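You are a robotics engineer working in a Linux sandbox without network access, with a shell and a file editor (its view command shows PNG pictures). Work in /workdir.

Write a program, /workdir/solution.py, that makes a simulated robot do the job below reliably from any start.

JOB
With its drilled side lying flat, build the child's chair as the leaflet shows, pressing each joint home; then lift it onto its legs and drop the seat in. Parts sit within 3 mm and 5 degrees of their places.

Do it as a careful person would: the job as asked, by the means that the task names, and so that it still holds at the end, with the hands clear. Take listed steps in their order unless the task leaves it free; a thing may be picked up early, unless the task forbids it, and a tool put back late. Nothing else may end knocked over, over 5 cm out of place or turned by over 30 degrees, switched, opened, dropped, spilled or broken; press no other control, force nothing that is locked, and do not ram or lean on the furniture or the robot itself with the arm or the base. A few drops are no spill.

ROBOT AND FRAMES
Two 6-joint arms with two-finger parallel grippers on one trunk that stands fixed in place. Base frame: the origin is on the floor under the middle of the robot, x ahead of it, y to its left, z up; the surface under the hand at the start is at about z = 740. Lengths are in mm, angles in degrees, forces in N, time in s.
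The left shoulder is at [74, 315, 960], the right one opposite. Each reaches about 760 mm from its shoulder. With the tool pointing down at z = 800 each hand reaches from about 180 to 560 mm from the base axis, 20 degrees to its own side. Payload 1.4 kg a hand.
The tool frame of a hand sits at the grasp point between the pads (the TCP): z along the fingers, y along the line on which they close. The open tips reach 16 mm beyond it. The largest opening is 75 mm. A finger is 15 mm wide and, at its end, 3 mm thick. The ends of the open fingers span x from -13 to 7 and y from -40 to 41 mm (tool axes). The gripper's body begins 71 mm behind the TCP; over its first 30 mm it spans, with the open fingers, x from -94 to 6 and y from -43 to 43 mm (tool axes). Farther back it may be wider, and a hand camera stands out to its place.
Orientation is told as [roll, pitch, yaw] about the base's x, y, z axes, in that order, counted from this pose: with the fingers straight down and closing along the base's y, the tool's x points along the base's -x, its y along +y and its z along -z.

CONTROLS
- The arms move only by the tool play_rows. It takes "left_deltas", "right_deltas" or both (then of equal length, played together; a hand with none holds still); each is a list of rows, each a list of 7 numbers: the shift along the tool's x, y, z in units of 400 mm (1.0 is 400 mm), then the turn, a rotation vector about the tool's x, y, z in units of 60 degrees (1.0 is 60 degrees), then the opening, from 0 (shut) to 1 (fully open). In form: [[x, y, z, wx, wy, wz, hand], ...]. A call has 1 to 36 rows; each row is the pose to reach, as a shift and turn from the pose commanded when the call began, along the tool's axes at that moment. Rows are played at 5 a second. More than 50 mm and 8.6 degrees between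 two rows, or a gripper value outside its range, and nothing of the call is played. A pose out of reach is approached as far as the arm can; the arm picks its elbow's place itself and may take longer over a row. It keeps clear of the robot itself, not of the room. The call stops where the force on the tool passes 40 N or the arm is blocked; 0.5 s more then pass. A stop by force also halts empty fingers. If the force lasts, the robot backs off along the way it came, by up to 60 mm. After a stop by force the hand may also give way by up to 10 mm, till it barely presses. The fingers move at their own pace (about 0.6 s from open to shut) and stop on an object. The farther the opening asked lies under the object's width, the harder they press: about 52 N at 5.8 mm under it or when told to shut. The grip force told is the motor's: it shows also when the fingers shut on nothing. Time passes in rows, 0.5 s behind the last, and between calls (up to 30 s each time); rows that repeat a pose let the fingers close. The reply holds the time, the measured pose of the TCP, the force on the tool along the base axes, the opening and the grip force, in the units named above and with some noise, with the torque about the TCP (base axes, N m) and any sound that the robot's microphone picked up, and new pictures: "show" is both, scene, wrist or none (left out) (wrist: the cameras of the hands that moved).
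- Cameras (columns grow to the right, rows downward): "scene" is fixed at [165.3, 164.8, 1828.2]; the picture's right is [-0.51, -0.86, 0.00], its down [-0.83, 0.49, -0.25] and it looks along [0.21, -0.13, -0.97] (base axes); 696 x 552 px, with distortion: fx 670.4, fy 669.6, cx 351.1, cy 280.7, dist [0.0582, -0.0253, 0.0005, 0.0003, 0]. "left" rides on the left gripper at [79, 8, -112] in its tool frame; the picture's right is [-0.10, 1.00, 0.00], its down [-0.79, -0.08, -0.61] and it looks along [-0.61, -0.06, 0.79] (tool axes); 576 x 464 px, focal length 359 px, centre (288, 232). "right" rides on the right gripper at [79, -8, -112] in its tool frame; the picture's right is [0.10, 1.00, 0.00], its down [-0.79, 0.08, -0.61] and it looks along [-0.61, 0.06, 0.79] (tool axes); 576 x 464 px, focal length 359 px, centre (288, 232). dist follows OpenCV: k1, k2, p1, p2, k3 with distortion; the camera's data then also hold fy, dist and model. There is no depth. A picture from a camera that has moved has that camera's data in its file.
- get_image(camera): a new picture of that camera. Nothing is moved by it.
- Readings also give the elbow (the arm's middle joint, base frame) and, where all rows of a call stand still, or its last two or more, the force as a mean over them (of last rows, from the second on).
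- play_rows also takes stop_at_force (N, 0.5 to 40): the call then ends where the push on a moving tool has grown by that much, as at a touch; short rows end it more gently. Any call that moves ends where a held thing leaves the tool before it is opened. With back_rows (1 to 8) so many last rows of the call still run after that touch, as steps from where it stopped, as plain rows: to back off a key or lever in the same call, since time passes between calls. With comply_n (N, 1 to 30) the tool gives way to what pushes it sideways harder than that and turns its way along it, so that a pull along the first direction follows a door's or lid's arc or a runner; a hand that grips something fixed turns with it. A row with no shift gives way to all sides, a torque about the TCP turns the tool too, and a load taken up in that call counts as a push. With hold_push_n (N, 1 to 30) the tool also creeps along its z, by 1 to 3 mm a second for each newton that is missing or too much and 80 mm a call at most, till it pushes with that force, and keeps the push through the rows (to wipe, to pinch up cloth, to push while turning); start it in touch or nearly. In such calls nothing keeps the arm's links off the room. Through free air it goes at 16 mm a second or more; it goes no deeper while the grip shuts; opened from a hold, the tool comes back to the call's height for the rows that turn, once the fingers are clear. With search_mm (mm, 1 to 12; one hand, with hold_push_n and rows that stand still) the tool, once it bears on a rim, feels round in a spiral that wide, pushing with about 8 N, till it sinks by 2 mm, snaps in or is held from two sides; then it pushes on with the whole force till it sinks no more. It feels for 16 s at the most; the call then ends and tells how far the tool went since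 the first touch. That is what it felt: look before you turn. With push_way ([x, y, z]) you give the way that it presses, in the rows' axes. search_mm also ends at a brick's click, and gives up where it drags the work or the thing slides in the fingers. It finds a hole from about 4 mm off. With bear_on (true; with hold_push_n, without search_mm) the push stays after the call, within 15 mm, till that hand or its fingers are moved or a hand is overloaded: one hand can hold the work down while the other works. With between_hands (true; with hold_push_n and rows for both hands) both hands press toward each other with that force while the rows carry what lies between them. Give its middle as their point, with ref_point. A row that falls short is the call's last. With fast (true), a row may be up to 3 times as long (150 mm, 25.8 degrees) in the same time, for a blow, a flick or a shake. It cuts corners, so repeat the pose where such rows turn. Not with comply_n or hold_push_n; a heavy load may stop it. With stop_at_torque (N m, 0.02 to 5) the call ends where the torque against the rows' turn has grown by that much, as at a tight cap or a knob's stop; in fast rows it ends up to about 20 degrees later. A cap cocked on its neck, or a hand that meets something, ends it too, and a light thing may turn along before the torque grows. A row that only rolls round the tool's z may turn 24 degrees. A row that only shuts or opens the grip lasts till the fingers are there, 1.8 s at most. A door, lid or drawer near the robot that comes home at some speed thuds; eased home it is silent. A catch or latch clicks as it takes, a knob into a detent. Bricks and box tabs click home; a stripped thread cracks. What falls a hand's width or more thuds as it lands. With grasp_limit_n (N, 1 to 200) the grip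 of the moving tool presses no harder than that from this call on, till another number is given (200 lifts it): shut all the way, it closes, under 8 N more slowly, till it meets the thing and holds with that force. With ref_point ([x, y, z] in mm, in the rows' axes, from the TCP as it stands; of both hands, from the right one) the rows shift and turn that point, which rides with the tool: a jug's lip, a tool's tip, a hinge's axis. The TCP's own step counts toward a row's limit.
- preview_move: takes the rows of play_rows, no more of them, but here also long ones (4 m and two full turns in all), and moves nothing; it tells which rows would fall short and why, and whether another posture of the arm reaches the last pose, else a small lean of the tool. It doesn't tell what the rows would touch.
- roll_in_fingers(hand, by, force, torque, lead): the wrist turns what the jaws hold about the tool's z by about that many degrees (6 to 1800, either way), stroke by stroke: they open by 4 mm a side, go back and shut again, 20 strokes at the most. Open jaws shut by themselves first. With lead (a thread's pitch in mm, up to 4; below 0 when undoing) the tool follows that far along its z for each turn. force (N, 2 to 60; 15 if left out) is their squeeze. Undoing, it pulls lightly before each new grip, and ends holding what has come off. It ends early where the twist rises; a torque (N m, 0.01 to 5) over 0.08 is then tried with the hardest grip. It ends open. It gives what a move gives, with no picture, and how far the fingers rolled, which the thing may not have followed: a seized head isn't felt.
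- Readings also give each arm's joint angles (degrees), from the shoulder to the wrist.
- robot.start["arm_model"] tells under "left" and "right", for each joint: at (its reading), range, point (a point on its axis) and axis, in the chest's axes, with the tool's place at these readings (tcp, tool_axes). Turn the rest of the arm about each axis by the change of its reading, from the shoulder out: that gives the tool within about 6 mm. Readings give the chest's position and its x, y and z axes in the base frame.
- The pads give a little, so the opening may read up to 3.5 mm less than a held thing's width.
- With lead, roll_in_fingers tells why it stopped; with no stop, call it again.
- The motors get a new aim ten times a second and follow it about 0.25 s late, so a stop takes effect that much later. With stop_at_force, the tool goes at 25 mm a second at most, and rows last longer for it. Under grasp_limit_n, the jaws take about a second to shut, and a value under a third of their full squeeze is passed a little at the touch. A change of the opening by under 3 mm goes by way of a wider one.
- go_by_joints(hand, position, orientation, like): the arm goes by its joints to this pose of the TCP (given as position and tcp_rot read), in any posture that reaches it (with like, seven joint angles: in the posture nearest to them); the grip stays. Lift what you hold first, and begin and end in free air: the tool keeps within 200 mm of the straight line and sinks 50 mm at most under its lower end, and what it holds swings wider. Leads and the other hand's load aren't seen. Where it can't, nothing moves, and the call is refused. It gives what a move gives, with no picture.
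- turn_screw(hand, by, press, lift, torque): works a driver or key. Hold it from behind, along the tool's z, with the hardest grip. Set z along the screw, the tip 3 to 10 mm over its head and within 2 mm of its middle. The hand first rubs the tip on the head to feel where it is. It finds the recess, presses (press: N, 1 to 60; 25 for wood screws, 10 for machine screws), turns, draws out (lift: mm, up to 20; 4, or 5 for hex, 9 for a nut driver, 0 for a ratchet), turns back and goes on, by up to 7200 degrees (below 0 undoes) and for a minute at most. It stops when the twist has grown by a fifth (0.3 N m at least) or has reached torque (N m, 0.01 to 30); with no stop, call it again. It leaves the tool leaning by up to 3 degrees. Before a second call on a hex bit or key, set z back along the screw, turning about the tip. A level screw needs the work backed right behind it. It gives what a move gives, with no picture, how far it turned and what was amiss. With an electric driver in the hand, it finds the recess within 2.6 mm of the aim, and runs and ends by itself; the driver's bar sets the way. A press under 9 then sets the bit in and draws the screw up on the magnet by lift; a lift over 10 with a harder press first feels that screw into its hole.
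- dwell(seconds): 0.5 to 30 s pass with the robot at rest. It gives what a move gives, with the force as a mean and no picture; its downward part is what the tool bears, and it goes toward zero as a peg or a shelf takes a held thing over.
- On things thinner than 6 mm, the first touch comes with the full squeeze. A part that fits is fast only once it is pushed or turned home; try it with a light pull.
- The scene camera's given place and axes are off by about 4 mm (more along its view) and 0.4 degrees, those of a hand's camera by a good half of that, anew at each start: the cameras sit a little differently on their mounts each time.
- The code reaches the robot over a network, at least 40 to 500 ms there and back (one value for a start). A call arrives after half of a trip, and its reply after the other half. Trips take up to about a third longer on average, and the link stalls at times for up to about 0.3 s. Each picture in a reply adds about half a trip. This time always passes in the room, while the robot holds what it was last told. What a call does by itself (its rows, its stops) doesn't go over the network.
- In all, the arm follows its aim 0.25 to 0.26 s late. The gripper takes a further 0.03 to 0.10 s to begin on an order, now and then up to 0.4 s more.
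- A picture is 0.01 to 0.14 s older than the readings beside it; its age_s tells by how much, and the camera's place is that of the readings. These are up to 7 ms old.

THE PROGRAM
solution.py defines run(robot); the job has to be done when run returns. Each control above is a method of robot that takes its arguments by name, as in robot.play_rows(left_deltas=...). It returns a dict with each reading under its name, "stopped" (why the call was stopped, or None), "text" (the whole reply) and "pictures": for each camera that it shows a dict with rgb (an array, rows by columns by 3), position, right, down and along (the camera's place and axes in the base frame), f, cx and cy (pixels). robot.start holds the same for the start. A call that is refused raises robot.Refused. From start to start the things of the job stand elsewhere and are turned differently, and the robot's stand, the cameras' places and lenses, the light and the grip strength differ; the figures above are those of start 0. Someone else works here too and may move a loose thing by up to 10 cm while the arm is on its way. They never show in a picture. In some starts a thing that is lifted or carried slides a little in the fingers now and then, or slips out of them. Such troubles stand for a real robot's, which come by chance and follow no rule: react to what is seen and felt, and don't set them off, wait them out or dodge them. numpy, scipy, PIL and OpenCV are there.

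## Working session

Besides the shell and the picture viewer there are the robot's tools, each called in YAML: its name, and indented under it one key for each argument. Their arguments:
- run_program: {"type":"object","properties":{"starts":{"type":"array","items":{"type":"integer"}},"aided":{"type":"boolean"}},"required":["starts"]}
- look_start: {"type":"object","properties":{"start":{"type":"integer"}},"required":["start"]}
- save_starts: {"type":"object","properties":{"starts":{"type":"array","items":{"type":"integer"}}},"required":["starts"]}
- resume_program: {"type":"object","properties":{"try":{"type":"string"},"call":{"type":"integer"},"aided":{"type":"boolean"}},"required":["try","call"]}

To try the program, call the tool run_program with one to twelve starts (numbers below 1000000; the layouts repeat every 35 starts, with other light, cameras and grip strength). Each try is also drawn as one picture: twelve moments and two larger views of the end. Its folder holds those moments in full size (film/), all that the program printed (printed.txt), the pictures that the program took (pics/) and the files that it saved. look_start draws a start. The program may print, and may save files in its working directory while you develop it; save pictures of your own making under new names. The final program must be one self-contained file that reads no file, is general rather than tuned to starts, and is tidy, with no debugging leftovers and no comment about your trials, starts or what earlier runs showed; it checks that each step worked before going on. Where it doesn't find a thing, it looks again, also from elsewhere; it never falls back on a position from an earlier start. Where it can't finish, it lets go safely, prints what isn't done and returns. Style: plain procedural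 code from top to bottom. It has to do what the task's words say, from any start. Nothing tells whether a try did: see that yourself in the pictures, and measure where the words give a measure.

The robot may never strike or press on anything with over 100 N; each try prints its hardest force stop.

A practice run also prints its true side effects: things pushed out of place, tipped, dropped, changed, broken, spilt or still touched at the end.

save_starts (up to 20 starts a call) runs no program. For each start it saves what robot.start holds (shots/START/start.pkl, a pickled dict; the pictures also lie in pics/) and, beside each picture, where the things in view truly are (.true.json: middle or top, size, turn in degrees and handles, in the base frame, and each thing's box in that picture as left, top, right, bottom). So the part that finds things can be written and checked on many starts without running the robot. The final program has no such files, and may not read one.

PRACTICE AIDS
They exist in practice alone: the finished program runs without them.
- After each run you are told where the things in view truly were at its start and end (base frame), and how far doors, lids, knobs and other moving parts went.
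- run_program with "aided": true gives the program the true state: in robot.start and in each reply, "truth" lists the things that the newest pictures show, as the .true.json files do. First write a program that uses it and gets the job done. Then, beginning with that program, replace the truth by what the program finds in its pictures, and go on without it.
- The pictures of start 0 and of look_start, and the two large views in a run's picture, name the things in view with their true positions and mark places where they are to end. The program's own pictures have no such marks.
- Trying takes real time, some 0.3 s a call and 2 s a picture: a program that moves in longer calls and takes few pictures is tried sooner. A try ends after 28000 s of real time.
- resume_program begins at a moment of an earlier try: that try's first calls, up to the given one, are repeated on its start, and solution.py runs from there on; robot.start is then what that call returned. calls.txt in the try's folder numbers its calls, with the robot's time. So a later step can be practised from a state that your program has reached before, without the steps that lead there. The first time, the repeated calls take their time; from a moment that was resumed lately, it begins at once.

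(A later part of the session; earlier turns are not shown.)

```bash
cd /workdir; cat src/c_belief.py src/d_vision.py
```

```text
# ---------------------------------------------------------------- what is known

THINGS = {}
ARMS = {}
LENSES = {}
BELIEF = {"mean": np.zeros(0), "cov": np.zeros((0, 0))}
WOBBLE = np.array([0.06, 0.04, 0.05, 0.12, 0.1, 0.1]) * DEG


def spread(mm, degrees):
    return np.r_[np.broadcast_to(mm, 3), np.broadcast_to(degrees, 3) * DEG]


def lying(mm, degrees):
    return spread((mm, mm, 0.1), (0.03, 0.03, degrees))


def add_unknowns(sigma):
    n = len(BELIEF["mean"])
    BELIEF["mean"] = np.pad(BELIEF["mean"], (0, len(sigma)))
    BELIEF["cov"] = np.pad(BELIEF["cov"], (0, len(sigma)))
    BELIEF["cov"][n:, n:] = np.diag(np.square(sigma))
    return slice(n, n + len(sigma))


def true_joints(hand, q, slack=0.0):
    return q + error_terms(hand, q, slack) @ BELIEF["mean"][ARMS[hand]["at"]]


def where(name):
    """The pose in the base frame of a thing, a hand or a camera."""
    if name is None:
        return np.eye(4)
    if name in ARMS:
        arm = ARMS[name]
        return where(name + " base") @ forward(name, arm["q"] + arm["terms"] @ BELIEF["mean"][arm["at"]])
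    thing = THINGS[name]
    return where(thing["parent"]) @ thing["T"] @ twist(BELIEF["mean"][thing["at"]])


def sensitivity(name):
    """How a pose moves, about the base's origin, with each unknown."""
    if name is None:
        return np.zeros((6, len(BELIEF["mean"])))
    if name in ARMS:
        arm = ARMS[name]
        J = sensitivity(name + " base")
        frames = chain(name, arm["q"] + arm["terms"] @ BELIEF["mean"][arm["at"]])
        J[:, arm["at"]] += adjoint(where(name + " base")) @ screws(frames) @ arm["terms"]
        return J
    J = sensitivity(THINGS[name]["parent"])
    J[:, THINGS[name]["at"]] += adjoint(where(name))
    return J


def loosen(name, sigma, frame=None):
    """Allows for an unknown motion of a thing, along and about the axes of a frame."""
    T, at = where(name), THINGS[name]["at"]
    A = adjoint(inv(T) @ (shift(*T[:3, 3]) if frame is None else frame)) * sigma
    BELIEF["cov"][at, at] += A @ A.T


def put(name, T, sigma, parent=None, solids=()):
    """Enters a thing at a pose relative to its parent, forgetting where it was."""
    if name not in THINGS:
        THINGS[name] = {"at": add_unknowns(np.zeros(6)), "solids": solids}
    at = THINGS[name]["at"]
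    THINGS[name].update(T=T, parent=parent, lost=False)
    BELIEF["mean"][at] = BELIEF["cov"][at] = BELIEF["cov"][:, at] = 0
    loosen(name, sigma)


def attach(name, parent):
    """From now on the thing moves with this parent."""
    T, thing = where(name), THINGS[name]
    A = adjoint(inv(T)) @ (sensitivity(name) - sensitivity(parent))
    BELIEF["cov"][thing["at"]] = A @ BELIEF["cov"]
    BELIEF["cov"][:, thing["at"]] = BELIEF["cov"] @ A.T
    thing.update(T=inv(where(parent)) @ T, parent=parent)


def relabel(name, S):
    """Turns the frame of a symmetric thing within the thing."""
    A, at = adjoint(inv(S)), THINGS[name]["at"]
    BELIEF["cov"][at] = A @ BELIEF["cov"][at]
    BELIEF["cov"][:, at] = BELIEF["cov"][:, at] @ A.T
    THINGS[name]["T"] = THINGS[name]["T"] @ S


def doubt(name, other, point):
    """The standard deviations of a point of one thing relative to another, along the base's axes."""
    J = (adjoint(shift(*-point)) @ (sensitivity(name) - sensitivity(other)))[:3]
    return np.sqrt(np.abs(np.diag(J @ BELIEF["cov"] @ J.T)))


def rides_on(name, carrier):
    while name in THINGS and name != carrier:
        name = THINGS[name]["parent"]
    return name == carrier


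def bodies():
    return [name for name, thing in THINGS.items() if thing["solids"] and not thing["lost"]]


def parts_known():
    return [name for name in bodies() if THINGS[name]["solids"][0]["colour"] != OTHER]


def arm_shapes(hand, q, gap):
    """The (pose, solids) pairs of an arm at these true joint angles; the gripper's body comes first."""
    base = where(hand + " base")
    frames = [base @ T for T in chain(hand, q)]
    return ([(frames[k], LINKS[k]) for k in (6, 3, 2, 1)]
            + [(frames[6] @ shift(0, s * gap / 2, 0), FINGERS[s]) for s in (-1, 1)])


def present_arm(hand):
    arm = ARMS[hand]
    return arm_shapes(hand, arm["q"] + arm["terms"] @ BELIEF["mean"][arm["at"]], arm["gap"])


def joints_for(hand, T):
    """The joint readings at which the tool truly has this pose."""
    q = inverse(hand, inv(where(hand + " base")) @ T)
    return 2 * q - true_joints(hand, q)


def read_pose(reply, hand):
    R = Rotation.from_euler("xyz", reply[hand + "_tcp_rot"], degrees=True).as_matrix()
    return pose(R @ rot(1, np.pi), reply[hand + "_position"])


def take_readings(reply):
    for hand, arm in ARMS.items():
        q = inverse(hand, read_pose(reply, hand))
        moved = q - arm["q"]
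        keep = np.exp(-np.abs(moved).max() / (15 * DEG)) * (0.8 if np.abs(moved).max() > 0.3 * DEG else 0.97)
        last = slice(arm["at"].stop - 6, arm["at"].stop)
        BELIEF["mean"][last] *= keep
        BELIEF["cov"][last] *= keep
        BELIEF["cov"][:, last] *= keep
        BELIEF["cov"][last, last] += np.diag(WOBBLE ** 2) * (1 - keep ** 2)
        slack = np.clip(arm["slack"] - moved / (0.13 * DEG), -1, 1)
        arm.update(q=q, slack=slack, terms=error_terms(hand, q, slack), gap=reply[hand + "_finger_gap"],
                   force=np.array(reply.get(hand + "_mean force", reply[hand + "_force"])))


def begin_belief(start):
    scene = start["pictures"]["scene"]
    axes = Rotation.from_matrix(np.transpose([scene["right"], scene["down"], scene["along"]])).as_matrix()
    put("scene camera", pose(axes, scene["position"]), spread(5, 0.4))
    put("trunk", np.eye(4), np.zeros(6), solids=TRUNK)
    for hand in SIDE:
        q = inverse(hand, read_pose(start, hand))
        sigma = np.r_[1, 1, 1, 2.5, 2.5, 2.5, 0, 0.06, 0.06, 0.4, 0.4, 0.4, [0.08] * 6, [0.25] * 6] * DEG
        at = add_unknowns(np.r_[sigma, WOBBLE])
        BELIEF["mean"][at][12:18] = np.array([0.13, 0, 0, 0.1, 0.05, 0.05]) * DEG
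        ARMS[hand] = {"at": at, "q": q, "aim": q, "slack": np.zeros(6), "bias": np.zeros(6), "opening": 75.0,
                      "holds": None, "burden": (np.zeros(3), 0.0)}
        put(hand + " base", np.eye(4), np.zeros(6))
        loosen(hand + " base", spread(6, (0.5, 0.5, 0.1)), shift(*shoulder(hand)))
    take_readings(start)
    for hand in SIDE:
        put(hand + " camera", camera_mount(hand), spread(1.8, 0.15), hand)
    for camera in ("scene", "left", "right"):
        LENSES[camera] = {"at": add_unknowns([0.002, 0.4, 0.3]), "mat": None}


# ---------------------------------------------------------------- seeing

FINGER_EDGES = np.array([[(7, 2.93, 9.2), (7, 6.51, -10.82)], [(7, 9.23, -18.48), (7, 21.17, -46.93)],
                         [(-44.2, 1.48, -30.29), (-26.27, 0.25, -10.71)]])


def above(x, limit, softness):
    return 0.5 + 0.5 * np.tanh((x - limit) / softness)


def sorted_pixels(camera, rgb):
    """Sorts the pixels by their colour relative to the green mat's."""
    logs = np.log(cv2.GaussianBlur(rgb, (0, 0), 0.9) + 6)
    tones = np.dstack([logs.mean(2), logs[..., 0] - logs[..., 1], logs[..., 1] - logs[..., 2]])
    lens, few = LENSES[camera], tones[::3, ::3].reshape(-1, 3)
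    if lens["mat"] is None:
        green = few[(few[:, 2] - few[:, 1] > 0.22) & (few[:, 2] > -0.02)]
    else:
        green = few[(np.abs(few - lens["mat"]) < (0.7, 0.05, 0.06)).all(1)]
    if len(green) > 1500 or lens["mat"] is None:
        lens["mat"] = np.r_[np.percentile(green[:, 0], 60), np.median(green[:, 1:], axis=0)]
    light, red, yellow = np.moveaxis(tones - lens["mat"].astype(np.float32), 2, 0)
    mat = (1 - above(red, 0.085, 0.04)) * above(light, -1.05, 0.15)
    pale = above(red + yellow, 0.23, 0.06) * (1 - mat) * above(light, -0.95, 0.15)
    dark = (1 - mat) * (1 - pale) * above(-light, 0.5, 0.15)
    wood = pale * above(red + yellow, 0.37, 0.04)
    return {"rgb": rgb, "kinds": np.dstack([1 - mat, dark, pale, wood]), "green": mat * (np.abs(yellow) < 0.1)}


def make_view(camera, picture):
    view = {"camera": camera, "f": np.array([picture["f"], picture.get("fy", picture["f"])]),
            "dist": picture.get("dist", np.zeros(5)), "centre": np.array([picture["cx"], picture["cy"]]) - 0.5,
            "T": where(camera + " camera"), **sorted_pixels(camera, picture["rgb"].astype(np.float32))}
    rows, columns = view["rgb"].shape[:2]
    pixels = np.dstack(np.meshgrid(np.arange(3.5, columns, 8), np.arange(3.5, rows, 8)))
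    rays = np.dstack([(pixels - view["centre"]) / view["f"], np.ones(pixels.shape[:2])])
    rays[..., :2] += (pixels - project(view, rays)) / view["f"]
    robot = present_arm("left") + present_arm("right") + [(np.eye(4), TRUNK)]
    met = np.isfinite(cast(robot, view["T"][:3, 3], rays.reshape(-1, 3) @ view["T"][:3, :3].T)[0])
    view["hidden"] = cv2.resize(grown(met.reshape(rays.shape[:2]), 1).astype(np.uint8), (columns, rows)) > 0
    return view


def project(view, points):
    x, y = points[..., 0] / points[..., 2], points[..., 1] / points[..., 2]
    k1, k2, p1, p2, k3 = view["dist"]
    r = x * x + y * y
    s = 1 + r * (k1 + r * (k2 + r * k3)) + BELIEF["mean"][LENSES[view["camera"]]["at"]][0]
    return view["centre"] + view["f"] * np.stack([x * s + 2 * p1 * x * y + p2 * (r + 2 * x * x),
                                                  y * s + p1 * (r + 2 * y * y) + 2 * p2 * x * y], -1)


def in_picture(view, points):
    ahead = (points[..., 2] > 30) & (np.abs(points[..., :2]).max(-1) < points[..., 2])
    pixels = project(view, np.where(ahead[..., None], points, 1))
    return ahead & (pixels > 5).all(-1) & (pixels < np.array(view["rgb"].shape[1::-1]) - 6).all(-1), pixels


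def sample(image, pixels):
    return cv2.remap(image, pixels.astype(np.float32), None, cv2.INTER_LINEAR, borderMode=cv2.BORDER_REPLICATE)


def cast(shapes, eye, rays):
    """For each ray: at what multiple of its length it first meets a solid, and that solid's colour."""
    depth, colour = np.full(len(rays), np.inf), np.full(len(rays), MAT)
    units = rays / np.linalg.norm(rays, axis=1)[:, None]
    for T, solids in shapes:
        local_eye = apply(inv(T), eye)
        for s in solids:
            to = apply(T, s["middle"]) - eye
            beside = to @ to - s["radius"] ** 2
            near = np.flatnonzero(units @ to > np.sqrt(beside)) if beside > 0 else np.arange(len(rays))
            rate = (s["planes"][:, :3] @ T[:3, :3].T) @ rays[near].T + 1e-12
            t = -(s["planes"][:, :3] @ local_eye + s["planes"][:, 3])[:, None] / rate
            enter, leave = np.where(rate < 0, t, -np.inf).max(0), np.where(rate > 0, t, np.inf).min(0)
            hit = (enter < leave) & (enter > 0) & (enter < depth[near])
            depth[near[hit]], colour[near[hit]] = enter[hit], s["colour"]
    return depth, colour


def edge_points(name, eye, focal):
    """Rows of point, direction, colour and weight along the edges of a thing that face the eye."""
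    rows = []
    for s in THINGS[name]["solids"]:
        if s["colour"] == OTHER:
            continue
        facing = (s["planes"][:, :3] @ eye + s["planes"][:, 3] > 0)[s["edges"][:, 2:]].sum(1)
        p, q = s["corners"][s["edges"][(facing == 1) | (facing == 2) & (len(s["planes"]) == 6), :2].T]
        length = np.linalg.norm(q - p, axis=1)
        pixels = length * focal / np.maximum(np.linalg.norm((p + q) / 2 - eye, axis=1), 120)
        counts = (pixels / np.clip(pixels / 12, 3, 7)).astype(int) + 1
        k = np.repeat(np.arange(len(p)), counts)
        t = (np.arange(len(k)) - (np.cumsum(counts) - counts)[k] + 0.5) / counts[k]
        rows.append(np.c_[p[k] + t[:, None] * (q - p)[k], ((q - p) / length[:, None])[k], np.full(len(k), s["colour"]),
                          (np.minimum(pixels / 8, np.sqrt(pixels / 8)) / counts)[k]])
    return np.vstack(rows)


def outline(view, names):
    """The points of these things at which the picture should show a change of colour."""
    camera = where(view["camera"] + " camera")
    rows = []
    for k, name in enumerate(names):
        M = inv(camera) @ where(name)
        E = edge_points(name, inv(M)[:3, 3], view["f"][0])
        rows.append(np.c_[apply(M, E[:, :3]), E[:, 3:6] @ M[:3, :3].T, E[:, 6:], np.full(len(E), k)])
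    E = np.vstack(rows)
    E = E[in_picture(view, E[:, :3])[0]]
    X = E[:, :3]
    pixels = project(view, X)
    normals = (project(view, X + E[:, 3:6]) - pixels)[:, ::-1] * (1, -1)
    normals /= np.linalg.norm(normals, axis=1)[:, None] + 1e-9
    aside = np.pad(normals, ((0, 0), (0, 1))) * X[:, 2:] / view["f"][0]
    rays = np.vstack([X + k * aside for k in (0, -3, -0.2, 0.2, 3, -6, 6)]) @ camera[:3, :3].T
    shapes = [(where(n), THINGS[n]["solids"]) for n in bodies()] + present_arm("left") + present_arm("right")
    depth, colour = (a.reshape(7, -1) for a in cast(shapes, camera[:3, 3], rays))
    own = colour == E[:, 6]
    beyond = np.where(own[2], colour[3], colour[2])
    good = ((depth[0] > 1 - 0.5 / X[:, 2]) & (colour[1] == colour[2]) & (colour[3] == colour[4]) & (own[2] != own[3])
            & (colour != OTHER).all(0) & ((E[:, 6] != CARD) | (beyond == MAT)))
    normals[own[3]] *= -1
    kind = np.where(E[:, 6] == DARK, 1, np.where(beyond == CARD, 3, 2))
    found = {"X": X, "pixels": pixels, "normals": normals, "kind": kind, "weight": E[:, 7], "owner": E[:, 8].astype(int)}
    return {key: value[good] for key, value in found.items()}


def pixel_rates(view, X, ways):
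    """How far points move in the picture, along the given ways, with a small motion in the camera's frame."""
    g = np.c_[ways, -(ways * X[:, :2]).sum(1) / X[:, 2]] * view["f"][0] / X[:, 2:]
    return np.c_[g, np.cross(X, g)]


def find_edges(view, pixels, normals, kind, reach):
    """How far along each normal the colour kind ends, and whether such an end was found."""
    t = np.arange(-2 * reach - 8, 2 * reach + 9) / 2
    lines = pixels[:, None] + t[:, None] * normals[:, None]
    along, each = (normals[:, ::-1] * (1, -1))[:, None], np.arange(len(pixels))
    own = sample(view["kinds"], lines)[each, :, kind]
    rgb = np.mean([sample(view["rgb"], lines + k * along) for k in (-1.5, -0.5, 0.5, 1.5)], axis=0)
    fit = own[:, 3:-13] * (1 - own[:, 13:-3])
    slope = np.linalg.norm(rgb[:, 10:-6] - rgb[:, 6:-10], axis=2)
    slope = np.minimum(slope / (slope * (fit > 0.3) + 1e-3).max(1)[:, None], 1)
    best = (np.minimum(fit, 0.5) * (0.5 + slope) * (1 - 0.3 * (t[8:-8] / reach) ** 2)).argmax(1)
    around = rgb[each[:, None], best[:, None] + np.arange(17)]
    change = around[:, 12:15].mean(1) - around[:, 2:5].mean(1)
    steep = np.einsum("ntc,nc->nt", around[:, 4:-2] - around[:, 2:-4], change)
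    steep = np.maximum(steep - 0.3 * steep.max(1)[:, None], 0)
    return t[best + 8] + steep @ np.arange(-2.5, 3, 0.5) / (steep.sum(1) + 1e-9), fit[each, best] > 0.3


def rough_match(view, line, root):
    """Tries random values of the unknowns, root @ z, and gives the z whose outline fits best."""
    some = RANDOM.permutation(len(line["X"]))[:260]
    X, pixels, normals, kind, owner = (line[key][some] for key in ("X", "pixels", "normals", "kind", "owner"))
    motion = root[:-3].reshape(-1, 6, root.shape[1])[owner]
    rates = np.stack([np.einsum("ni,nij->jn", pixel_rates(view, X, np.tile(way, (len(X), 1))), motion)
                      for way in np.eye(2)], -1)
    best, each = np.zeros((1, root.shape[1])), np.arange(len(X))
    for width, step in ((1.2, 6), (0.5, 5), (0.25, 4), (0.1, 3)):
        tries = np.repeat(best, 1500 // len(best), axis=0)
        tries = np.vstack([best, tries + width * RANDOM.normal(size=tries.shape) * RANDOM.uniform(0.3, 1.3, (len(tries), 1))])
        at = pixels + np.tensordot(tries, rates, 1)
        inside, outside = (sample(view["kinds"], at + s * step * normals)[:, each, kind] for s in (-1, 1))
        best = tries[np.argsort(-(inside * (1 - outside)).sum(1))[:12]]
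    return best[0]


def match(view, names):
    """Fits the unknowns to a picture. Gives the new mean and covariance and, for each thing in
    sight, the share of its outline that was found. The belief itself is left as it was."""
    prior, cov = BELIEF["mean"].copy(), BELIEF["cov"]
    camera, lens = view["camera"] + " camera", LENSES[view["camera"]]["at"]
    result, reach = (prior, cov, {}), None
    for round_ in range(7):
        line = outline(view, names)
        n = len(line["X"])
        if n < 6:
            break
        into, own = adjoint(inv(where(camera))), sensitivity(camera)
        G = np.vstack([into @ (sensitivity(name) - own) for name in names] + [np.eye(len(prior))[lens]])
        S = G @ cov @ G.T
        A = np.zeros((n, len(G)))
        A[np.arange(n)[:, None], 6 * line["owner"][:, None] + np.arange(6)] = pixel_rates(view, line["X"], line["normals"])
        A[:, -3:] = np.c_[((line["pixels"] - view["centre"]) * line["normals"]).sum(1), line["kind"] == 1, line["kind"] > 1]
        if reach is None:
            unsure = np.sqrt(np.percentile(((A @ S) * A).sum(1), 98))
            reach = int(np.clip(3 * unsure + 2, 4, 14))
            if unsure > 5:
                values, vectors = np.linalg.eigh(S)
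                values, vectors = values[values > 1e-11], vectors[:, values > 1e-11]
                z = rough_match(view, line, vectors * np.sqrt(values))
                BELIEF["mean"] = prior + cov @ G.T @ (vectors / np.sqrt(values)) @ z
                continue
        offsets, found = find_edges(view, line["pixels"], line["normals"], line["kind"], reach)
        offsets -= A[:, -2:] @ BELIEF["mean"][lens][1:]
        misfit, total = offsets, offsets + A @ G @ (BELIEF["mean"] - prior)
        noise = np.hypot(0.45, 0.15 * view["f"][0] / line["X"][:, 2])
        for k in range(8):
            w = found * line["weight"] / noise ** 2 / (1 + (misfit / np.maximum(reach / 1.5 ** k, 1.5 * noise)) ** 2) ** 2
            H = A.T @ (A * w[:, None])
            gain = np.linalg.inv(np.eye(len(S)) + H @ S)
            pull = gain @ (A.T @ (w * total))
            misfit = total - A @ S @ pull
        BELIEF["mean"] = prior + cov @ G.T @ pull
        hits = found & (np.abs(misfit) < 2.5 * noise)
        result = (BELIEF["mean"], cov - cov @ G.T @ gain @ H @ G @ cov,
                  {name: hits[line["owner"] == k].mean() for k, name in enumerate(names) if (line["owner"] == k).sum() >= 6})
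        if reach <= 4 and np.percentile(np.abs(offsets - misfit), 98) < 2:
            break
        reach = max(reach // 2, 3)
    BELIEF["mean"] = prior
    return result


def adopt(mean, cov):
    BELIEF.update(mean=mean, cov=(cov + cov.T) / 2)
    for thing in THINGS.values():
        thing["T"] = thing["T"] @ twist(mean[thing["at"]])
        mean[thing["at"]] = 0


def track(view, names=None):
    """Learns from the things that the picture shows about where they are expected.
    Gives the share of each one's outline that was found."""
    names, shares = names or parts_known(), {}
    while names:
        mean, cov, seen = match(view, names)
        shares.update(seen)
        poor = [name for name in seen if seen[name] < 0.5]
        if all(THINGS[name]["solids"] is DOWEL and THINGS[name]["parent"] not in ARMS for name in poor) and len(poor) < len(seen):
            adopt(mean, cov)
            break
        names = [name for name in seen if name not in poor]
    view["T"] = where(view["camera"] + " camera")
    trace_view(view, shares)  #DEV
    return shares


def sight_fingers(view):
    """Finds how a hand's camera sits on its mount from the outline of the fingers."""
    hand = view["camera"]
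    prior, cov, at = BELIEF["mean"].copy(), BELIEF["cov"], THINGS[hand + " camera"]["at"]
    lines = np.array([(np.linspace(a, b, 12)[::s] + (0, ARMS[hand]["gap"] / 2, 0)) * (1, s, 1)
                      for s in (-1, 1) for a, b in FINGER_EDGES])
    for reach in (18, 12, 8, 5, 3, 3):
        X = apply(inv(where(hand + " camera")) @ where(hand), lines)
        pixels = project(view, X)
        normals = np.repeat((pixels[:, -1] - pixels[:, 0])[:, ::-1] * (1, -1), 12, axis=0)
        normals /= np.linalg.norm(normals, axis=1)[:, None]
        offsets, found = find_edges(view, pixels.reshape(-1, 2), normals, np.zeros(len(normals), int), reach)
        A = -pixel_rates(view, X.reshape(-1, 3), normals)[found]
        noise = np.diag(0.6 * (1 + (offsets[found] * 4 / reach) ** 2))
        gain = cov[:, at] @ A.T @ np.linalg.inv(A @ cov[at, at] @ A.T + noise)
        BELIEF["mean"] = prior + gain @ (offsets[found] + A @ BELIEF["mean"][at])
    if (found & (np.abs(offsets) < 0.7)).sum() >= 30:
        adopt(BELIEF["mean"], cov - gain @ A @ cov[at])
        return True
    BELIEF["mean"] = prior
    return False
```

```bash
cd /workdir; cat src/d_zfind.py src/e_motion.py
```

```text
# ---------------------------------------------------------------- finding things

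GRID = np.stack(np.meshgrid(np.arange(100, 860, 2.0), np.arange(-760, 660, 2.0), indexing="ij"), -1)


def silhouette(view, shapes):
    """Which pixels of a view the shapes cover."""
    image = np.zeros(view["rgb"].shape[:2], np.uint8)
    back = inv(view["T"])
    for T, solids in shapes:
        for s in solids:
            X = apply(back @ T, s["corners"])
            if (np.abs(X[:, :2]).max(1) > 1.1 * X[:, 2]).any():
                X = apply(back @ T, s["points"])
                X = X[np.abs(X[:, :2]).max(1) < 1.1 * X[:, 2]]
            if len(X):
                cv2.fillConvexPoly(image, cv2.convexHull(np.round(project(view, X) * 16).astype(np.int32)), 1, shift=4)
    return image


def grown(mask, cells):
    return cv2.dilate(mask.astype(np.uint8), np.ones((2 * cells + 1,) * 2)) > 0


def evidence(view, name, colour):
    """For each pixel: above 0 if it has this colour and no other thing explains it, below 0 on bare mat."""
    others = [(where(n), [s for s in THINGS[n]["solids"] if s["colour"] != OTHER and min(s["colour"], PALE) == colour])
              for n in bodies() if not rides_on(n, name)]
    bare = cv2.erode(1 - view["kinds"][..., 0], np.ones((3, 3)))
    return -2 * bare + view["kinds"][..., colour] * ~grown(silhouette(view, others), 2)


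def slice_at(view, layer, height):
    """A picture layer carried onto a level plane, and where the view sees that plane."""
    seen, pixels = in_picture(view, apply(inv(view["T"]), np.dstack([GRID, np.full(GRID.shape[:2], height)])))
    return sample(layer, pixels), seen & (sample(view["hidden"].astype(np.uint8), pixels) == 0)


def footprint(shapes, size=GRID.shape[:2], origin=GRID[0, 0]):
    """The shapes from above, drawn on a grid of 2 mm."""
    image = np.zeros(size, np.uint8)
    for T, solids in shapes:
        for s in solids:
            cells = (apply(T, s["corners"])[:, 1::-1] - origin[::-1]) / 2
            cv2.fillConvexPoly(image, cv2.convexHull(np.round(cells * 16).astype(np.int32)), 1, shift=4)
    return image > 0


def likely_poses(views, parts, rest, turn, allowed):
    """Scores and poses at which a thing may lie that rests in the pose rest, turned by up to turn."""
    corners = apply(rest, np.vstack([s["corners"] for solids, _ in parts for s in solids]))
    maps = []
    for _, layers in parts:
        values, seen = zip(*(slice_at(view, layer, corners[:, 2].max() - 3) for view, layer in zip(views, layers)))
        maps.append(((np.array(values) * seen).sum(0) / np.maximum(np.sum(seen, axis=0), 1)).astype(np.float32))
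    half = int(np.linalg.norm(corners[:, :2], axis=1).max() / 2) + 6
    best, best_yaw = np.zeros(GRID.shape[:2], np.float32), np.zeros(GRID.shape[:2])
    for yaw in np.arange(0, turn, max(3 * DEG, 3 / half)):
        score = 0
        for (solids, _), values in zip(parts, maps):
            body = footprint([(pose(rot(2, yaw)) @ rest, solids)], (2 * half + 1,) * 2, np.full(2, -2.0 * half))
            rim = grown(body, 4) & ~body
            kernel = (body / body.sum() - 0.4 * rim / rim.sum()) / len(parts)
            score = score + cv2.filter2D(values, -1, kernel.astype(np.float32)) * allowed
        best_yaw[score > best] = yaw
        best = np.maximum(best, score)
    poses, least = [], max(0.3, 0.7 * best.max())
    while best.max() > least and len(poses) < 5:
        cell = np.unravel_index(best.argmax(), best.shape)
        poses.append((best[cell], pose(rot(2, best_yaw[cell]), (*GRID[cell], 0)) @ rest))
        best[np.linalg.norm(GRID - GRID[cell], axis=2) < 30] = 0
        best[footprint([(poses[-1][1], solids) for solids, _ in parts])] = 0
    return poses


def covered(views, parts, T):
    """The evidence that a thing covers in the views, and how many pixels that is."""
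    total = np.zeros(2)
    for solids, layers in parts:
        for view, layer in zip(views, layers):
            mask = silhouette(view, [(T, solids)]) & ~view["hidden"]
            total += np.array([cv2.mean(layer, mask)[0], 1]) * cv2.countNonZero(mask)
    return total


def best_fit(views, name, rests, turn, allowed, tilt=0):
    """The pose, out of those that the rests give, in which a thing explains the views best, or None."""
    solids = [s for s in THINGS[name]["solids"] if s["colour"] != OTHER][:1 if name == "tray" else 4]
    parts = [([s for s in solids if min(s["colour"], PALE) == colour], [evidence(view, name, colour) for view in views])
             for colour in {min(s["colour"], PALE) for s in solids}]
    size = max(s["radius"] for s in solids)
    fits = []
    for rest in rests:
        for promise, T in likely_poses(views, parts, rest, turn, allowed):
            score = covered(views, parts, T)
            for step in np.geomspace(10, 1, 250 if tilt else 120):
                v = RANDOM.normal(size=6) * (1, 1, tilt, tilt / size, tilt / size, 1 / size) * step * RANDOM.integers(0, 2, 6)
                other = pose(twist(v)[:3, :3] @ T[:3, :3], T[:3, 3] + v[:3])
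                score, T = max((score, T), (covered(views, parts, other), other), key=lambda pair: pair[0][0])
            note('    cand', name, T[:3, 3], heading(T) / DEG, promise, score[0], score[0] / (score[1] + 1))  #DEV
            if score[0] > (0.3, 0.6)[len(solids) > 1] * score[1] + 10:
                fits.append((promise * score[0] ** 2 / score[1], T))
    return max(fits, key=lambda fit: fit[0])[1] if fits else None


def merged(views):
    """One scene view out of several, with the arms left out where possible."""
    shown = np.array([~view["hidden"] for view in views], np.float32)[..., None] + 1e-4
    rgb = sum(view["rgb"] * weight for view, weight in zip(views, shown)) / shown.sum(0)
    return dict(views[0], hidden=shown.max(0)[..., 0] < 1, **sorted_pixels("scene", rgb))


def mat_map(views):
    """Where any of the views shows the bare mat."""
    mat = np.zeros(GRID.shape[:2], bool)
    for view in views:
        values, seen = slice_at(view, view["green"], TABLE)
        mat |= ~grown(~(seen & (values > 0.5)), 2)
    return grown(mat, 2)


# ---------------------------------------------------------------- keeping clear

REST = {hand: np.array([60 * s, -25, 85, 70, 0, 0]) * DEG for hand, s in SIDE.items()}


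def placed(shapes):
    """Solids with their poses and bounding boxes, ready for collision tests."""
    pairs = [(T, s) for T, solids in shapes for s in solids]
    corners = [apply(T, s["corners"]) for T, s in pairs]
    return pairs, np.array([c.min(0) for c in corners]).reshape(-1, 3), np.array([c.max(0) for c in corners]).reshape(-1, 3)


def gap_between(these, those, enough):
    """The least distance between two sets of placed solids, if it is under enough."""
    least = enough
    boxes = np.maximum(these[1][:, None] - those[2], those[1] - these[2][:, None]).max(2)
    for i, j in np.argwhere(boxes < enough):
        if boxes[i, j] < least and least > 0:
            (A, a), (B, b) = these[0][i], those[0][j]
            for M, points, planes in ((inv(B) @ A, a["points"], b["planes"]), (inv(A) @ B, b["points"], a["planes"])):
                planes = planes @ M
                least = min(least, (planes[:, :3] @ points.T + planes[:, 3:]).max(0).min())
    return least


def obstacles(hand, ignore=(), partner=True):
    shapes = [(where(n), THINGS[n]["solids"]) for n in bodies() if n not in ignore and not rides_on(n, hand)]
    return placed(shapes + (present_arm(PARTNER[hand]) if partner else []))


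def cargo(carrier):
    """What rides on a hand or a part, the part included, in the carrier's frame."""
    back = inv(where(carrier))
    return [(back @ where(n), THINGS[n]["solids"]) for n in bodies() if rides_on(n, carrier)]


def clearance(hand, q, around, enough, load=(), opening=None):
    """How far the arm at these readings, with its load, stays from the obstacles and the table.
    The fingers and the load may come nearer than the rest, so they count as farther off."""
    if leeway(q) < 0:
        return -1.0
    shapes = arm_shapes(hand, true_joints(hand, q), ARMS[hand]["gap"] if opening is None else opening)
    carried = [(shapes[0][0] @ T, solids) for T, solids in load]
    least = gap_between(placed(carried), placed(shapes[1:4]), enough) if carried else enough
    for mine, grace in ((placed(shapes[:4]), 0), (placed(shapes[4:] + carried), 7)):
        least = grace + gap_between(mine, around, min(least - grace, mine[1][:, 2].min() - TABLE))
        if least <= grace:
            return -1.0
    return least


def joint_line(a, b, step):
    return np.linspace(a, b, int(np.abs((b - a) * (600, 600, 450, 280, 220, 140)).sum() / step) + 2)


def route(hand, goal):
    """Joint angles to pass through, so that the arm and its load get to the goal without touching."""
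    start, around, load = ARMS[hand]["q"], obstacles(hand), cargo(hand)
    opening = max(ARMS[hand]["gap"], ARMS[hand]["opening"])
    ends = [(np.clip(q, LOW, HIGH), forward(hand, q)) for q in (start, goal)]
    tight = [clearance(hand, q, around, 25, load, opening) for q, _ in ends]

    def free(q):
        T = forward(hand, q)
        need = min([25] + [c - 4 + 0.15 * np.linalg.norm(T[:3, 3] - end[:3, 3]) for c, (_, end) in zip(tight, ends)])
        return need <= 0 or clearance(hand, q, around, need, load, opening) >= need

    def passable(a, b):
        return all(free(q) for q in RANDOM.permutation(joint_line(a, b, 35)[1:]))

    def raised(q, height):
        return np.clip(inverse(hand, shift(0, 0, height) @ forward(hand, q)), LOW, HIGH)

    start = ends[0][0]
    if passable(start, goal):
        return [goal]
    trees = [[[start]], [[goal]]]
    guesses = [raised(q, h) for h in (50, 120, 220) for q in (start, goal)]
    for k in range(500):
        if k < len(guesses):
            q = guesses[k]
        else:
            near = trees[k % 2][RANDOM.integers(len(trees[k % 2]))][-1]
            mix = near + RANDOM.uniform(0, 1, 6) * RANDOM.uniform() * ((goal, start)[k % 2] - near)
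            q = raised(np.clip(mix + RANDOM.normal(size=6) * RANDOM.uniform(3, 25) * DEG, LOW, HIGH), RANDOM.uniform(0, 150))
        if not free(q):
            continue
        links = [next((way for way in sorted(tree, key=lambda way: np.abs(way[-1] - q).sum() + 0.3 * len(way))[:3]
                       if passable(way[-1], q)), None) for tree in trees]
        if all(links):
            way = links[0] + [q] + links[1][::-1]
            for i in range(len(way) - 2, 0, -1):
                if passable(way[i - 1], way[i + 1]):
                    del way[i]
            return way[1:]
        for tree, link in zip(trees, links):
            if link:
                tree.append(link + [q])
    raise Mishap(f"the {hand} arm finds no free way")


# ---------------------------------------------------------------- moving

TREMOR = np.array([0.35, 0.75, -0.8, 0.55, -0.5, 0.55]) * DEG


def rows_along(hand, way, pace):
    """Joint aims along a way, at most pace mm apart at the tool, setting off and arriving gently."""
    fine = np.vstack([joint_line(a, b, 20) for a, b in zip(way, way[1:])])
    poses = [forward(hand, q) for q in fine]
    steps = [max(d, a / DEG * 5.8) for d, a in map(apart, poses, poses[1:])]
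    gone = np.r_[0, np.cumsum(steps)]
    n = int(gone[-1] / pace + min(2.5, gone[-1] / 8)) + 1
    speed = np.minimum(np.minimum(np.arange(n), np.arange(n)[::-1]) + 0.6, 2.5)
    return np.array([np.interp(np.cumsum(speed) / speed.sum() * gone[-1], gone, joint) for joint in fine.T]).T


def play(robot, aims, show="none", **options):
    """Plays joint aims for one hand or both. Gives the last reply; its "short" tells whether it ended early."""
    longest = max(len(rows) for rows in aims.values())
    for first in range(0, longest, 36):
        deltas = {}
        for hand, rows in aims.items():
            arm = ARMS[hand]
            part = [rows[min(k, len(rows) - 1)] for k in range(first, min(first + 36, longest))]
            back = inv(forward(hand, arm["aim"]))
            deltas[hand + "_deltas"] = [(untwist(back @ forward(hand, q)) / spread(400, 60)).tolist() + [arm["opening"] / 75]
                                        for q in part]
            arm["aim"] = part[-1]
        reply = robot.play_rows(show=show if first + 36 >= longest else "none", **deltas, **options)
        take_readings(reply)
        reply["short"] = bool(reply["stopped"]) or "out of reach" in reply["text"]
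        if reply["short"]:
            for hand in aims:
                ARMS[hand]["aim"] = ARMS[hand]["q"]
            break
    return reply


def aim_at(hand, q):
    """The aim at which the soft joints come to rest at these readings, under the hand's burden."""
    frames, (point, weight) = chain(hand, q), ARMS[hand]["burden"]
    return q + ARMS[hand]["bias"] + torques(frames, apply(frames[6], point), UP * weight) / STIFFNESS


def travel(robot, hand, goal, show="none"):
    for _ in range(3):
        way = [ARMS[hand]["aim"]] + [aim_at(hand, q) for q in route(hand, goal)]
        rows = list(rows_along(hand, way, 34 if ARMS[hand]["holds"] else 44))
        reply = play(robot, {hand: rows + rows[-1:] * (show != "none")}, show)
        if not reply["short"]:
            return reply
    raise Mishap(f"the {hand} arm is held up on its way")


def park(robot, hand):
    if np.abs(ARMS[hand]["q"] - REST[hand]).max() > 5 * DEG:
        travel(robot, hand, REST[hand])


def straight(hand, T, pace):
    """Aims that take the tool straight to a pose, by about pace mm a row."""
    A = forward(hand, ARMS[hand]["aim"])
    v = untwist(inv(A) @ forward(hand, aim_at(hand, joints_for(hand, T))))
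    n = int((np.linalg.norm(v[:3]) + 200 * np.linalg.norm(v[3:])) / pace) + 2
    return [inverse(hand, A @ twist(v * k / n)) for k in range(1, n + 1)]


def trembling(rows):
    """Adds a dying tremor, which works the joints loose from their friction."""
    sizes = [1.3] * len(rows) + [1.2, 1.1, 1.0, 0.8, 0]
    rows = rows + rows[-1:] * 5
    return [q + TREMOR * size * (-1) ** (len(rows) - k) for k, (q, size) in enumerate(zip(rows, sizes))]


def glide(robot, hand, T, show="none", pace=14):
    rows = straight(hand, T, pace)
    return play(robot, {hand: rows + rows[-1:] * (show != "none")}, show)


def ease(robot, hand, T, show="none", learn=0.0, pace=7):
    """Goes straight and exactly to a pose. In free air it may learn from how far off the joints end."""
    goal = joints_for(hand, T)
    reply = play(robot, {hand: trembling(straight(hand, T, pace))}, show)
    if not reply["short"]:
        ARMS[hand]["bias"] = np.clip(ARMS[hand]["bias"] + learn * (goal - ARMS[hand]["q"]), -5 * DEG, 5 * DEG)
    note('ease', hand, where(hand)[:3, 3] - T[:3, 3], (ARMS[hand]['q'] - goal) / DEG, 'bias', ARMS[hand]['bias'] / DEG, 'F', ARMS[hand]['force'])  #DEV
    return reply


def set_jaws(robot, hand, opening):
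    ARMS[hand]["opening"] = min(opening, 75)
    return play(robot, {hand: [ARMS[hand]["aim"]] * 2})


def press(robot, hand, point, force):
    """Presses straight down through a point that the hand or its load already touches, and lets up again."""
    arm = ARMS[hand]
    frames = chain(hand, arm["q"])
    give = torques(frames, apply(frames[6] @ inv(where(hand)), point), -UP * force) / STIFFNESS
    return play(robot, {hand: [arm["aim"] + give * s for s in (0.25, 0.5, 0.75, 1, 1, 1, 1, 1, 0.7, 0.35, 0)]})
```

```bash
cd /workdir; cat src/f_look.py dev/trace.py dev/mk.sh dev/e7.py dev/off.py dev/t4.py
```

```text
# ---------------------------------------------------------------- looking around

JOB = {}
SURVEY = (((15, -8, 98, 78, 0, 0), (-30, -20, 112, 80, 0, 0)), ((-20, -15, 105, 80, 0, 0), (-3, -20, 112, 80, 0, 0)),
          ((-50, 0, 90, 75, 0, 0), (-20, 12, 80, 80, 0, 70)), ((-35, 12, 80, 80, 0, 70), (-25, 12, 80, 80, 0, -70)),
          ((-15, 12, 80, 80, 0, -70), (20, -15, 105, 80, 0, 0)), ((60, -25, 85, 70, 0, 0), (45, 5, 85, 75, 0, 0)),
          ((100, -25, 85, 70, 0, 0), (-100, -25, 85, 70, 0, 0)), ((0, -40, 100, 80, 0, 0), (0, -40, 100, 80, 0, 0)))


def picture(robot, camera):
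    return make_view(camera, robot.get_image(camera=camera)["pictures"][camera])


def view_in(reply, camera):
    return make_view(camera, reply["pictures"][camera])


def viewpoint(hand, points, distance, way):
    """Joint readings from which a hand's camera sees the points unhindered, looking about along way."""
    target, options = np.mean(points, axis=0), []
    for _ in range(700):
        yaw, lean, roll = RANDOM.uniform((-70, -25, -100), (70, 75, 100)) * DEG
        T, far = tool_pose((0, 0, 0), bearing(hand, target) + yaw, lean, roll), distance * RANDOM.uniform(0.95, 1.45) ** 2
        sight = T[:3, :3] @ (-0.34, 0, 0.94)
        T[:3, 3] = target - far * sight - T[:3, :3] @ camera_mount(hand)[:3, 3]
        q = inverse(hand, T)
        if leeway(q) > 6 * DEG:
            cost = np.linalg.norm(sight - way) + np.log(far) + 0.08 * np.abs(q - ARMS[hand]["q"]).sum()
            options.append((cost, T, target - far * sight))
    around = obstacles(hand)
    shapes = [(where(n), THINGS[n]["solids"]) for n in bodies()] + present_arm(PARTNER[hand])
    for _, T, eye in sorted(options, key=lambda option: option[0]):
        q = joints_for(hand, T)
        if (cast(shapes, eye, points - eye)[0] > 0.93).mean() > 0.7 and clearance(hand, q, around, 55, cargo(hand)) >= 55:
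            return q
    return None


def downward(yaw, dip):
    return np.array([np.cos(yaw) * np.cos(dip), np.sin(yaw) * np.cos(dip), -np.sin(dip)])


def look_at(robot, hand, points, distance, swerve=0.0, dip=55 * DEG):
    """Takes a hand's camera to where it sees the points. Gives the view, or None."""
    points = np.atleast_2d(points)
    q = viewpoint(hand, points, distance, downward(bearing(hand, points[0]) + swerve, dip))
    return None if q is None else view_in(travel(robot, hand, q, "wrist"), hand)


def quarter_turns(T):
    return [pose(rot(2, k * np.pi / 2)) @ T for k in range(4)]


def discover(views, name, solids, rests, turn, allowed):
    """Enters a thing where the views show it, unless it is known already."""
    if name not in bodies():
        put(name, np.eye(4), np.zeros(6), solids=solids)
        T = best_fit(views, name, rests, turn, allowed)
        if T is None:
            THINGS[name]["lost"] = True
        else:
            put(name, T, lying(6, 1.5))
    return name in bodies()


def convex(mask):
    image = np.zeros(mask.shape, np.uint8)
    cv2.fillConvexPoly(image, cv2.convexHull(cv2.findNonZero(mask.astype(np.uint8))), 1)
    return image > 0


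def calibrate(replies):
    """Learns from the wrist pictures of earlier replies, beginning with those that show the most."""
    shots = []
    for reply, hand in itertools.product(replies, SIDE):
        take_readings(reply)
        view = view_in(reply, hand)
        if THINGS[hand + " camera"].get("sighted", 0) < 3:
            THINGS[hand + " camera"]["sighted"] = THINGS[hand + " camera"].get("sighted", 0) + sight_fingers(view)
        shots.append((outline(view, parts_known())["weight"].sum(), reply, view))
    for _, reply, view in sorted(shots, key=lambda shot: -shot[0]):
        take_readings(reply)
        track(view)
    take_readings(replies[-1])
    return [view for _, _, view in shots]


def plug_marks(views, name):
    """How pale a frame is at its holes: plugs show on the side that has none."""
    pale = []
    for view in views:
        seen, pixels = in_picture(view, apply(inv(view["T"]) @ where(name), np.c_[HOLES, np.full(6, 9)][None]))
        pale.extend(sample(view["kinds"], pixels)[seen & (sample(view["hidden"].astype(np.uint8), pixels) == 0), PALE])
    return np.mean(pale)


def enter_dowels(views):
    """The tray is nearly square: its dowels tell which way it lies."""
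    def wood(T):
        masks = [silhouette(view, [(T @ shift(x, y, 25), DOWEL) for x, y in SOCKETS]) & ~view["hidden"] for view in views]
        return sum((view["kinds"][..., 3] * mask).sum() for view, mask in zip(views, masks)) / sum(m.sum() for m in masks)

    note('tray', [wood(where("tray") @ S) for S in quarter_turns(np.eye(4))[:2]])  #DEV
    put("tray", max((where("tray") @ S for S in quarter_turns(np.eye(4))[:2]), key=wood), lying(3, 1))
    for k, (x, y) in enumerate(SOCKETS):
        put(f"dowel {k}", shift(x, y, 25), spread(0.3, 0.5), "tray", DOWEL)


def enter_room(mat):
    """Notes the table's near edge and fences off all beyond the parts that is not bare mat."""
    free = mat | grown(footprint([(where(n), THINGS[n]["solids"]) for n in parts_known()]), 22)
    free = ~grown(~grown(free, 8), 8)
    JOB["table"], JOB["edge"] = convex(mat), GRID[np.argmax(mat.sum(1) > 40), 0, 0]
    first = np.searchsorted(GRID[:, 0, 0], JOB["edge"] + 150)
    ends = GRID[first + np.argmin(np.vstack([free[first:-1], np.zeros(free.shape[1], bool)]), axis=0), 0, 0]
    fence = [box((ends[k:k + 35].min(), 900), (GRID[0, k, 1], GRID[0, k, 1] + 70), (TABLE, 1000))
             for k in range(0, len(ends) - 35, 35) if ends[k:k + 35].min() > JOB["edge"] + 160]
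    put("room", np.eye(4), np.zeros(6), solids=fence)
    note('edge', JOB['edge'], [tuple(s['corners'][0, :2].astype(int).tolist()) for s in fence])  #DEV


def digest(start, replies):
    """Finds all parts, and the errors of the arms, from the pictures of the survey."""
    scenes = []
    for reply in [start] + replies:
        take_readings(reply)
        scenes.append(view_in(reply, "scene"))
    views = [merged(scenes)]
    for _ in range(2):
        table = convex(mat_map(views))
        for name, solids, height in (("seat", SEAT, 69), ("lower", FRAME, 9), ("upper", FRAME, 9)):
            discover(views, name, solids, quarter_turns(shift(0, 0, TABLE + height)), np.pi / 2, table)
        if not parts_known():
            raise Mishap("no part of the chair is in sight")
        track(views[0])
        views[1:] = calibrate(replies)
        if len(parts_known()) == 3:
            break
    table = convex(mat_map(views))
    discover([v for v in views if v["camera"] != "right"], "tray", TRAY, [shift(0, 0, TABLE)], np.pi / 2, table)
    for k in (4, 5, 0, 1, 2, 3):
        rest = pose(rot(1, np.pi / 2), (0, 0, TABLE + RAIL_WIDTHS[k] / 2))
        discover([v for v in views if v["camera"] != "left"], f"rail {k}", RAILS[RAIL_WIDTHS[k]], [rest], np.pi, table)
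    return views


def survey(robot):
    """Looks at the table from several sides, and from further ones if something is missing."""
    begin_belief(robot.start)
    for offset in (0, 12, -12):
        replies = []
        for joints in SURVEY:
            rows = {hand: list(rows_along(hand, [ARMS[hand]["aim"], (q + offset * np.eye(6)[0]) * DEG], 44))
                    for hand, q in zip(SIDE, joints)}
            replies.append(play(robot, {hand: aims + aims[-1:] for hand, aims in rows.items()}, "both"))
        DEV['survey'] = replies; _pk.dump((robot.start, replies), open('survey.pkl', 'wb'))  #DEV
        views = digest(robot.start, replies)
        missing = [name for name, thing in THINGS.items() if thing["lost"]]
        if not missing:
            break
    else:
        raise Mishap("not found: " + ", ".join(missing))
    conclude(views)


def conclude(views):
    note('plugs', plug_marks(views, "lower"), plug_marks(views, "upper"))  #DEV
    if plug_marks(views, "lower") > plug_marks(views, "upper"):
        THINGS["lower"], THINGS["upper"] = THINGS["upper"], THINGS["lower"]
    enter_dowels([view for view in views if view["camera"] == "left"])
    enter_room(mat_map(views))


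import pickle as _pk, time as _time
DEV={'n':0,'log':[],'draw':True,'out':None,'t':0}
np.set_printoptions(precision=2,suppress=True,linewidth=220)
def note(*a):
    if DEV['out'] is None: DEV['out']=open('notes.txt','w',buffering=1)
    print(f"[{DEV['t']:.0f}s c{len(DEV['log'])}]",*[(round(float(x),2) if isinstance(x,(float,np.floating)) else x) for x in a],file=DEV['out'])
def trace_view(view,shares):
    DEV['n']+=1
    note('  view',DEV['n'],view['camera'],len(shares),' '.join(f'{k}:{v:.2f}' for k,v in shares.items() if (v<.7 and THINGS[k]['parent']!='tray') or THINGS[k]['parent'] in ARMS))
    if not DEV['draw']: return
    names=[n for n in bodies() if THINGS[n]['solids'][0]['colour']!=OTHER]
    im=cv2.resize((255*(view['rgb']/255)**.7).astype('u1'),None,fx=1.5,fy=1.5,interpolation=cv2.INTER_CUBIC)[...,::-1].copy()
    if names:
        l=outline(view,names)
        if len(l['X']):
            t,g=find_edges(view,l['pixels'],l['normals'],l['kind'],3)
            for p,ok in zip(l['pixels'],g&(abs(t)<1.5)): cv2.circle(im,tuple(int(x) for x in (((p+.5)*1.5-.5)*16)),14,(0,255,0) if ok else (0,0,255),-1,cv2.LINE_AA,4)
    cv2.imwrite(f"v{DEV['n']:03d}_{view['camera']}.jpg",im,[cv2.IMWRITE_JPEG_QUALITY,85])
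def dump_state():
    return _pk.dumps(({k:{a:b for a,b in v.items() if a!='solids'} for k,v in THINGS.items()},{k:solid_key(v['solids']) for k,v in THINGS.items()},ARMS,LENSES,BELIEF,globals().get('JOB')))
def _named(): return dict(FRAME=FRAME,DOWEL=DOWEL,TRAY=TRAY,SEAT=SEAT,TRUNK=TRUNK,**{f'R{w}':v for w,v in RAILS.items()})
def solid_key(s):
    for k,v in _named().items():
        if s is v: return k
    return s
def load_state(b):
    t,s,a,l,be,j=_pk.loads(b); THINGS.clear(); THINGS.update(t); ARMS.update(a); LENSES.update(l); BELIEF.update(be)
    if j is not None: JOB.update(j)
    for k in t: THINGS[k]['solids']=_named()[s[k]] if isinstance(s[k],str) else s[k]
def checkpoint(tag=''):
    note('CHECKPOINT',tag); open(f"state{len(DEV['log']):04d}.pkl",'wb').write(dump_state())
class Logged:
    def __init__(s,r): s.r=r; s.start=r.start; s.Refused=r.Refused
    def __getattr__(s,k):
        def f(**kw):
            r=getattr(s.r,k)(**kw); DEV['t']=r.get('time',DEV['t']); DEV['log'].append((k,kw,{a:b for a,b in r.items() if a!='pictures'}))
            if r.get('truth'): DEV['truth']=r['truth']
            ex=[l for l in r['text'].split('\n') if not l.startswith(('time','left_','right_','chest','left joints','right joints','stops so far'))]
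            if ex and k!='get_image': note('   >>',' | '.join(ex))
            return r
        return f
def truth(name):
    T=where(name); key={'dowel':'dowel','lower':'left side','upper':'right side','seat':'drop-in','tray':'zzz'}.get(name.split()[0]) or {36:'pine',18:'thin',48:'wide'}[RAIL_WIDTHS[int(name[-1])]]
    c=[t for t in DEV.get('truth',[]) if key in t['name']]
    if not c: return 'no truth'
    t=min(c,key=lambda t:np.linalg.norm(t['centre']-T[:3,3])); return f"{name}: true {t['centre']} yaw {t['yaw']} tilt {t['tilt']} est-true {T[:3,3]-t['centre']} est yaw {heading(T)/DEG:.1f} tilt {np.degrees(np.arccos(min(1,abs(T[2,2])))):.1f}"
#!/bin/bash
# usage: mk.sh experiment.py
cd /workdir; (echo 'import os; os.environ["OMP_NUM_THREADS"]=os.environ["OPENBLAS_NUM_THREADS"]="1"'; cat src/[a-y]_*.py dev/trace.py dev/$1; cat <<'F'

def run(robot):
    import traceback
    t0=_time.time()
    try: main(Logged(robot))
    except Exception: note(traceback.format_exc()); print(traceback.format_exc()[-500:])
    finally:
        note('wall',_time.time()-t0,'cpu',_time.process_time()); checkpoint('end'); _pk.dump((robot.start,DEV['log']),open('log.pkl','wb'))
F
) > solution.py; python3 -m py_compile solution.py
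def main(robot):
    survey(robot)
    for n in parts_known():
        if 'dowel' not in n or n=='dowel 0': note(where(n)[:3,3],round(heading(where(n))/DEG),truth(n))
    for h in SIDE: park(robot,h)
import os; os.environ["OMP_NUM_THREADS"]=os.environ["OPENBLAS_NUM_THREADS"]="1"
import glob,pickle,sys,time
exec(''.join(open(f).read() for f in sorted(glob.glob('/workdir/src/[a-y]_*.py')))+open('/workdir/dev/trace.py').read())
def fresh():
    THINGS.clear(); ARMS.clear(); LENSES.clear(); BELIEF.update(mean=np.zeros(0),cov=np.zeros((0,0)))
exec(open('/workdir/dev/off.py').read())
os.makedirs('/tmp/t4',exist_ok=True); os.chdir('/tmp/t4')
for s in sys.argv[1:]:
    fresh(); t0=time.time(); start,out=pickle.load(open(f'/workdir/runs/{s}/survey.pkl','rb')); DEV['truth']=sum([r.get('truth',[]) for r in out],[])
    begin_belief(start); conclude(digest(start,out)); print(s,time.time()-t0)
    for n in parts_known():
        if 'dowel' not in n or n=='dowel 0': print('  ',where(n)[:2,3],round(heading(where(n))/DEG),truth(n)[:85])
```

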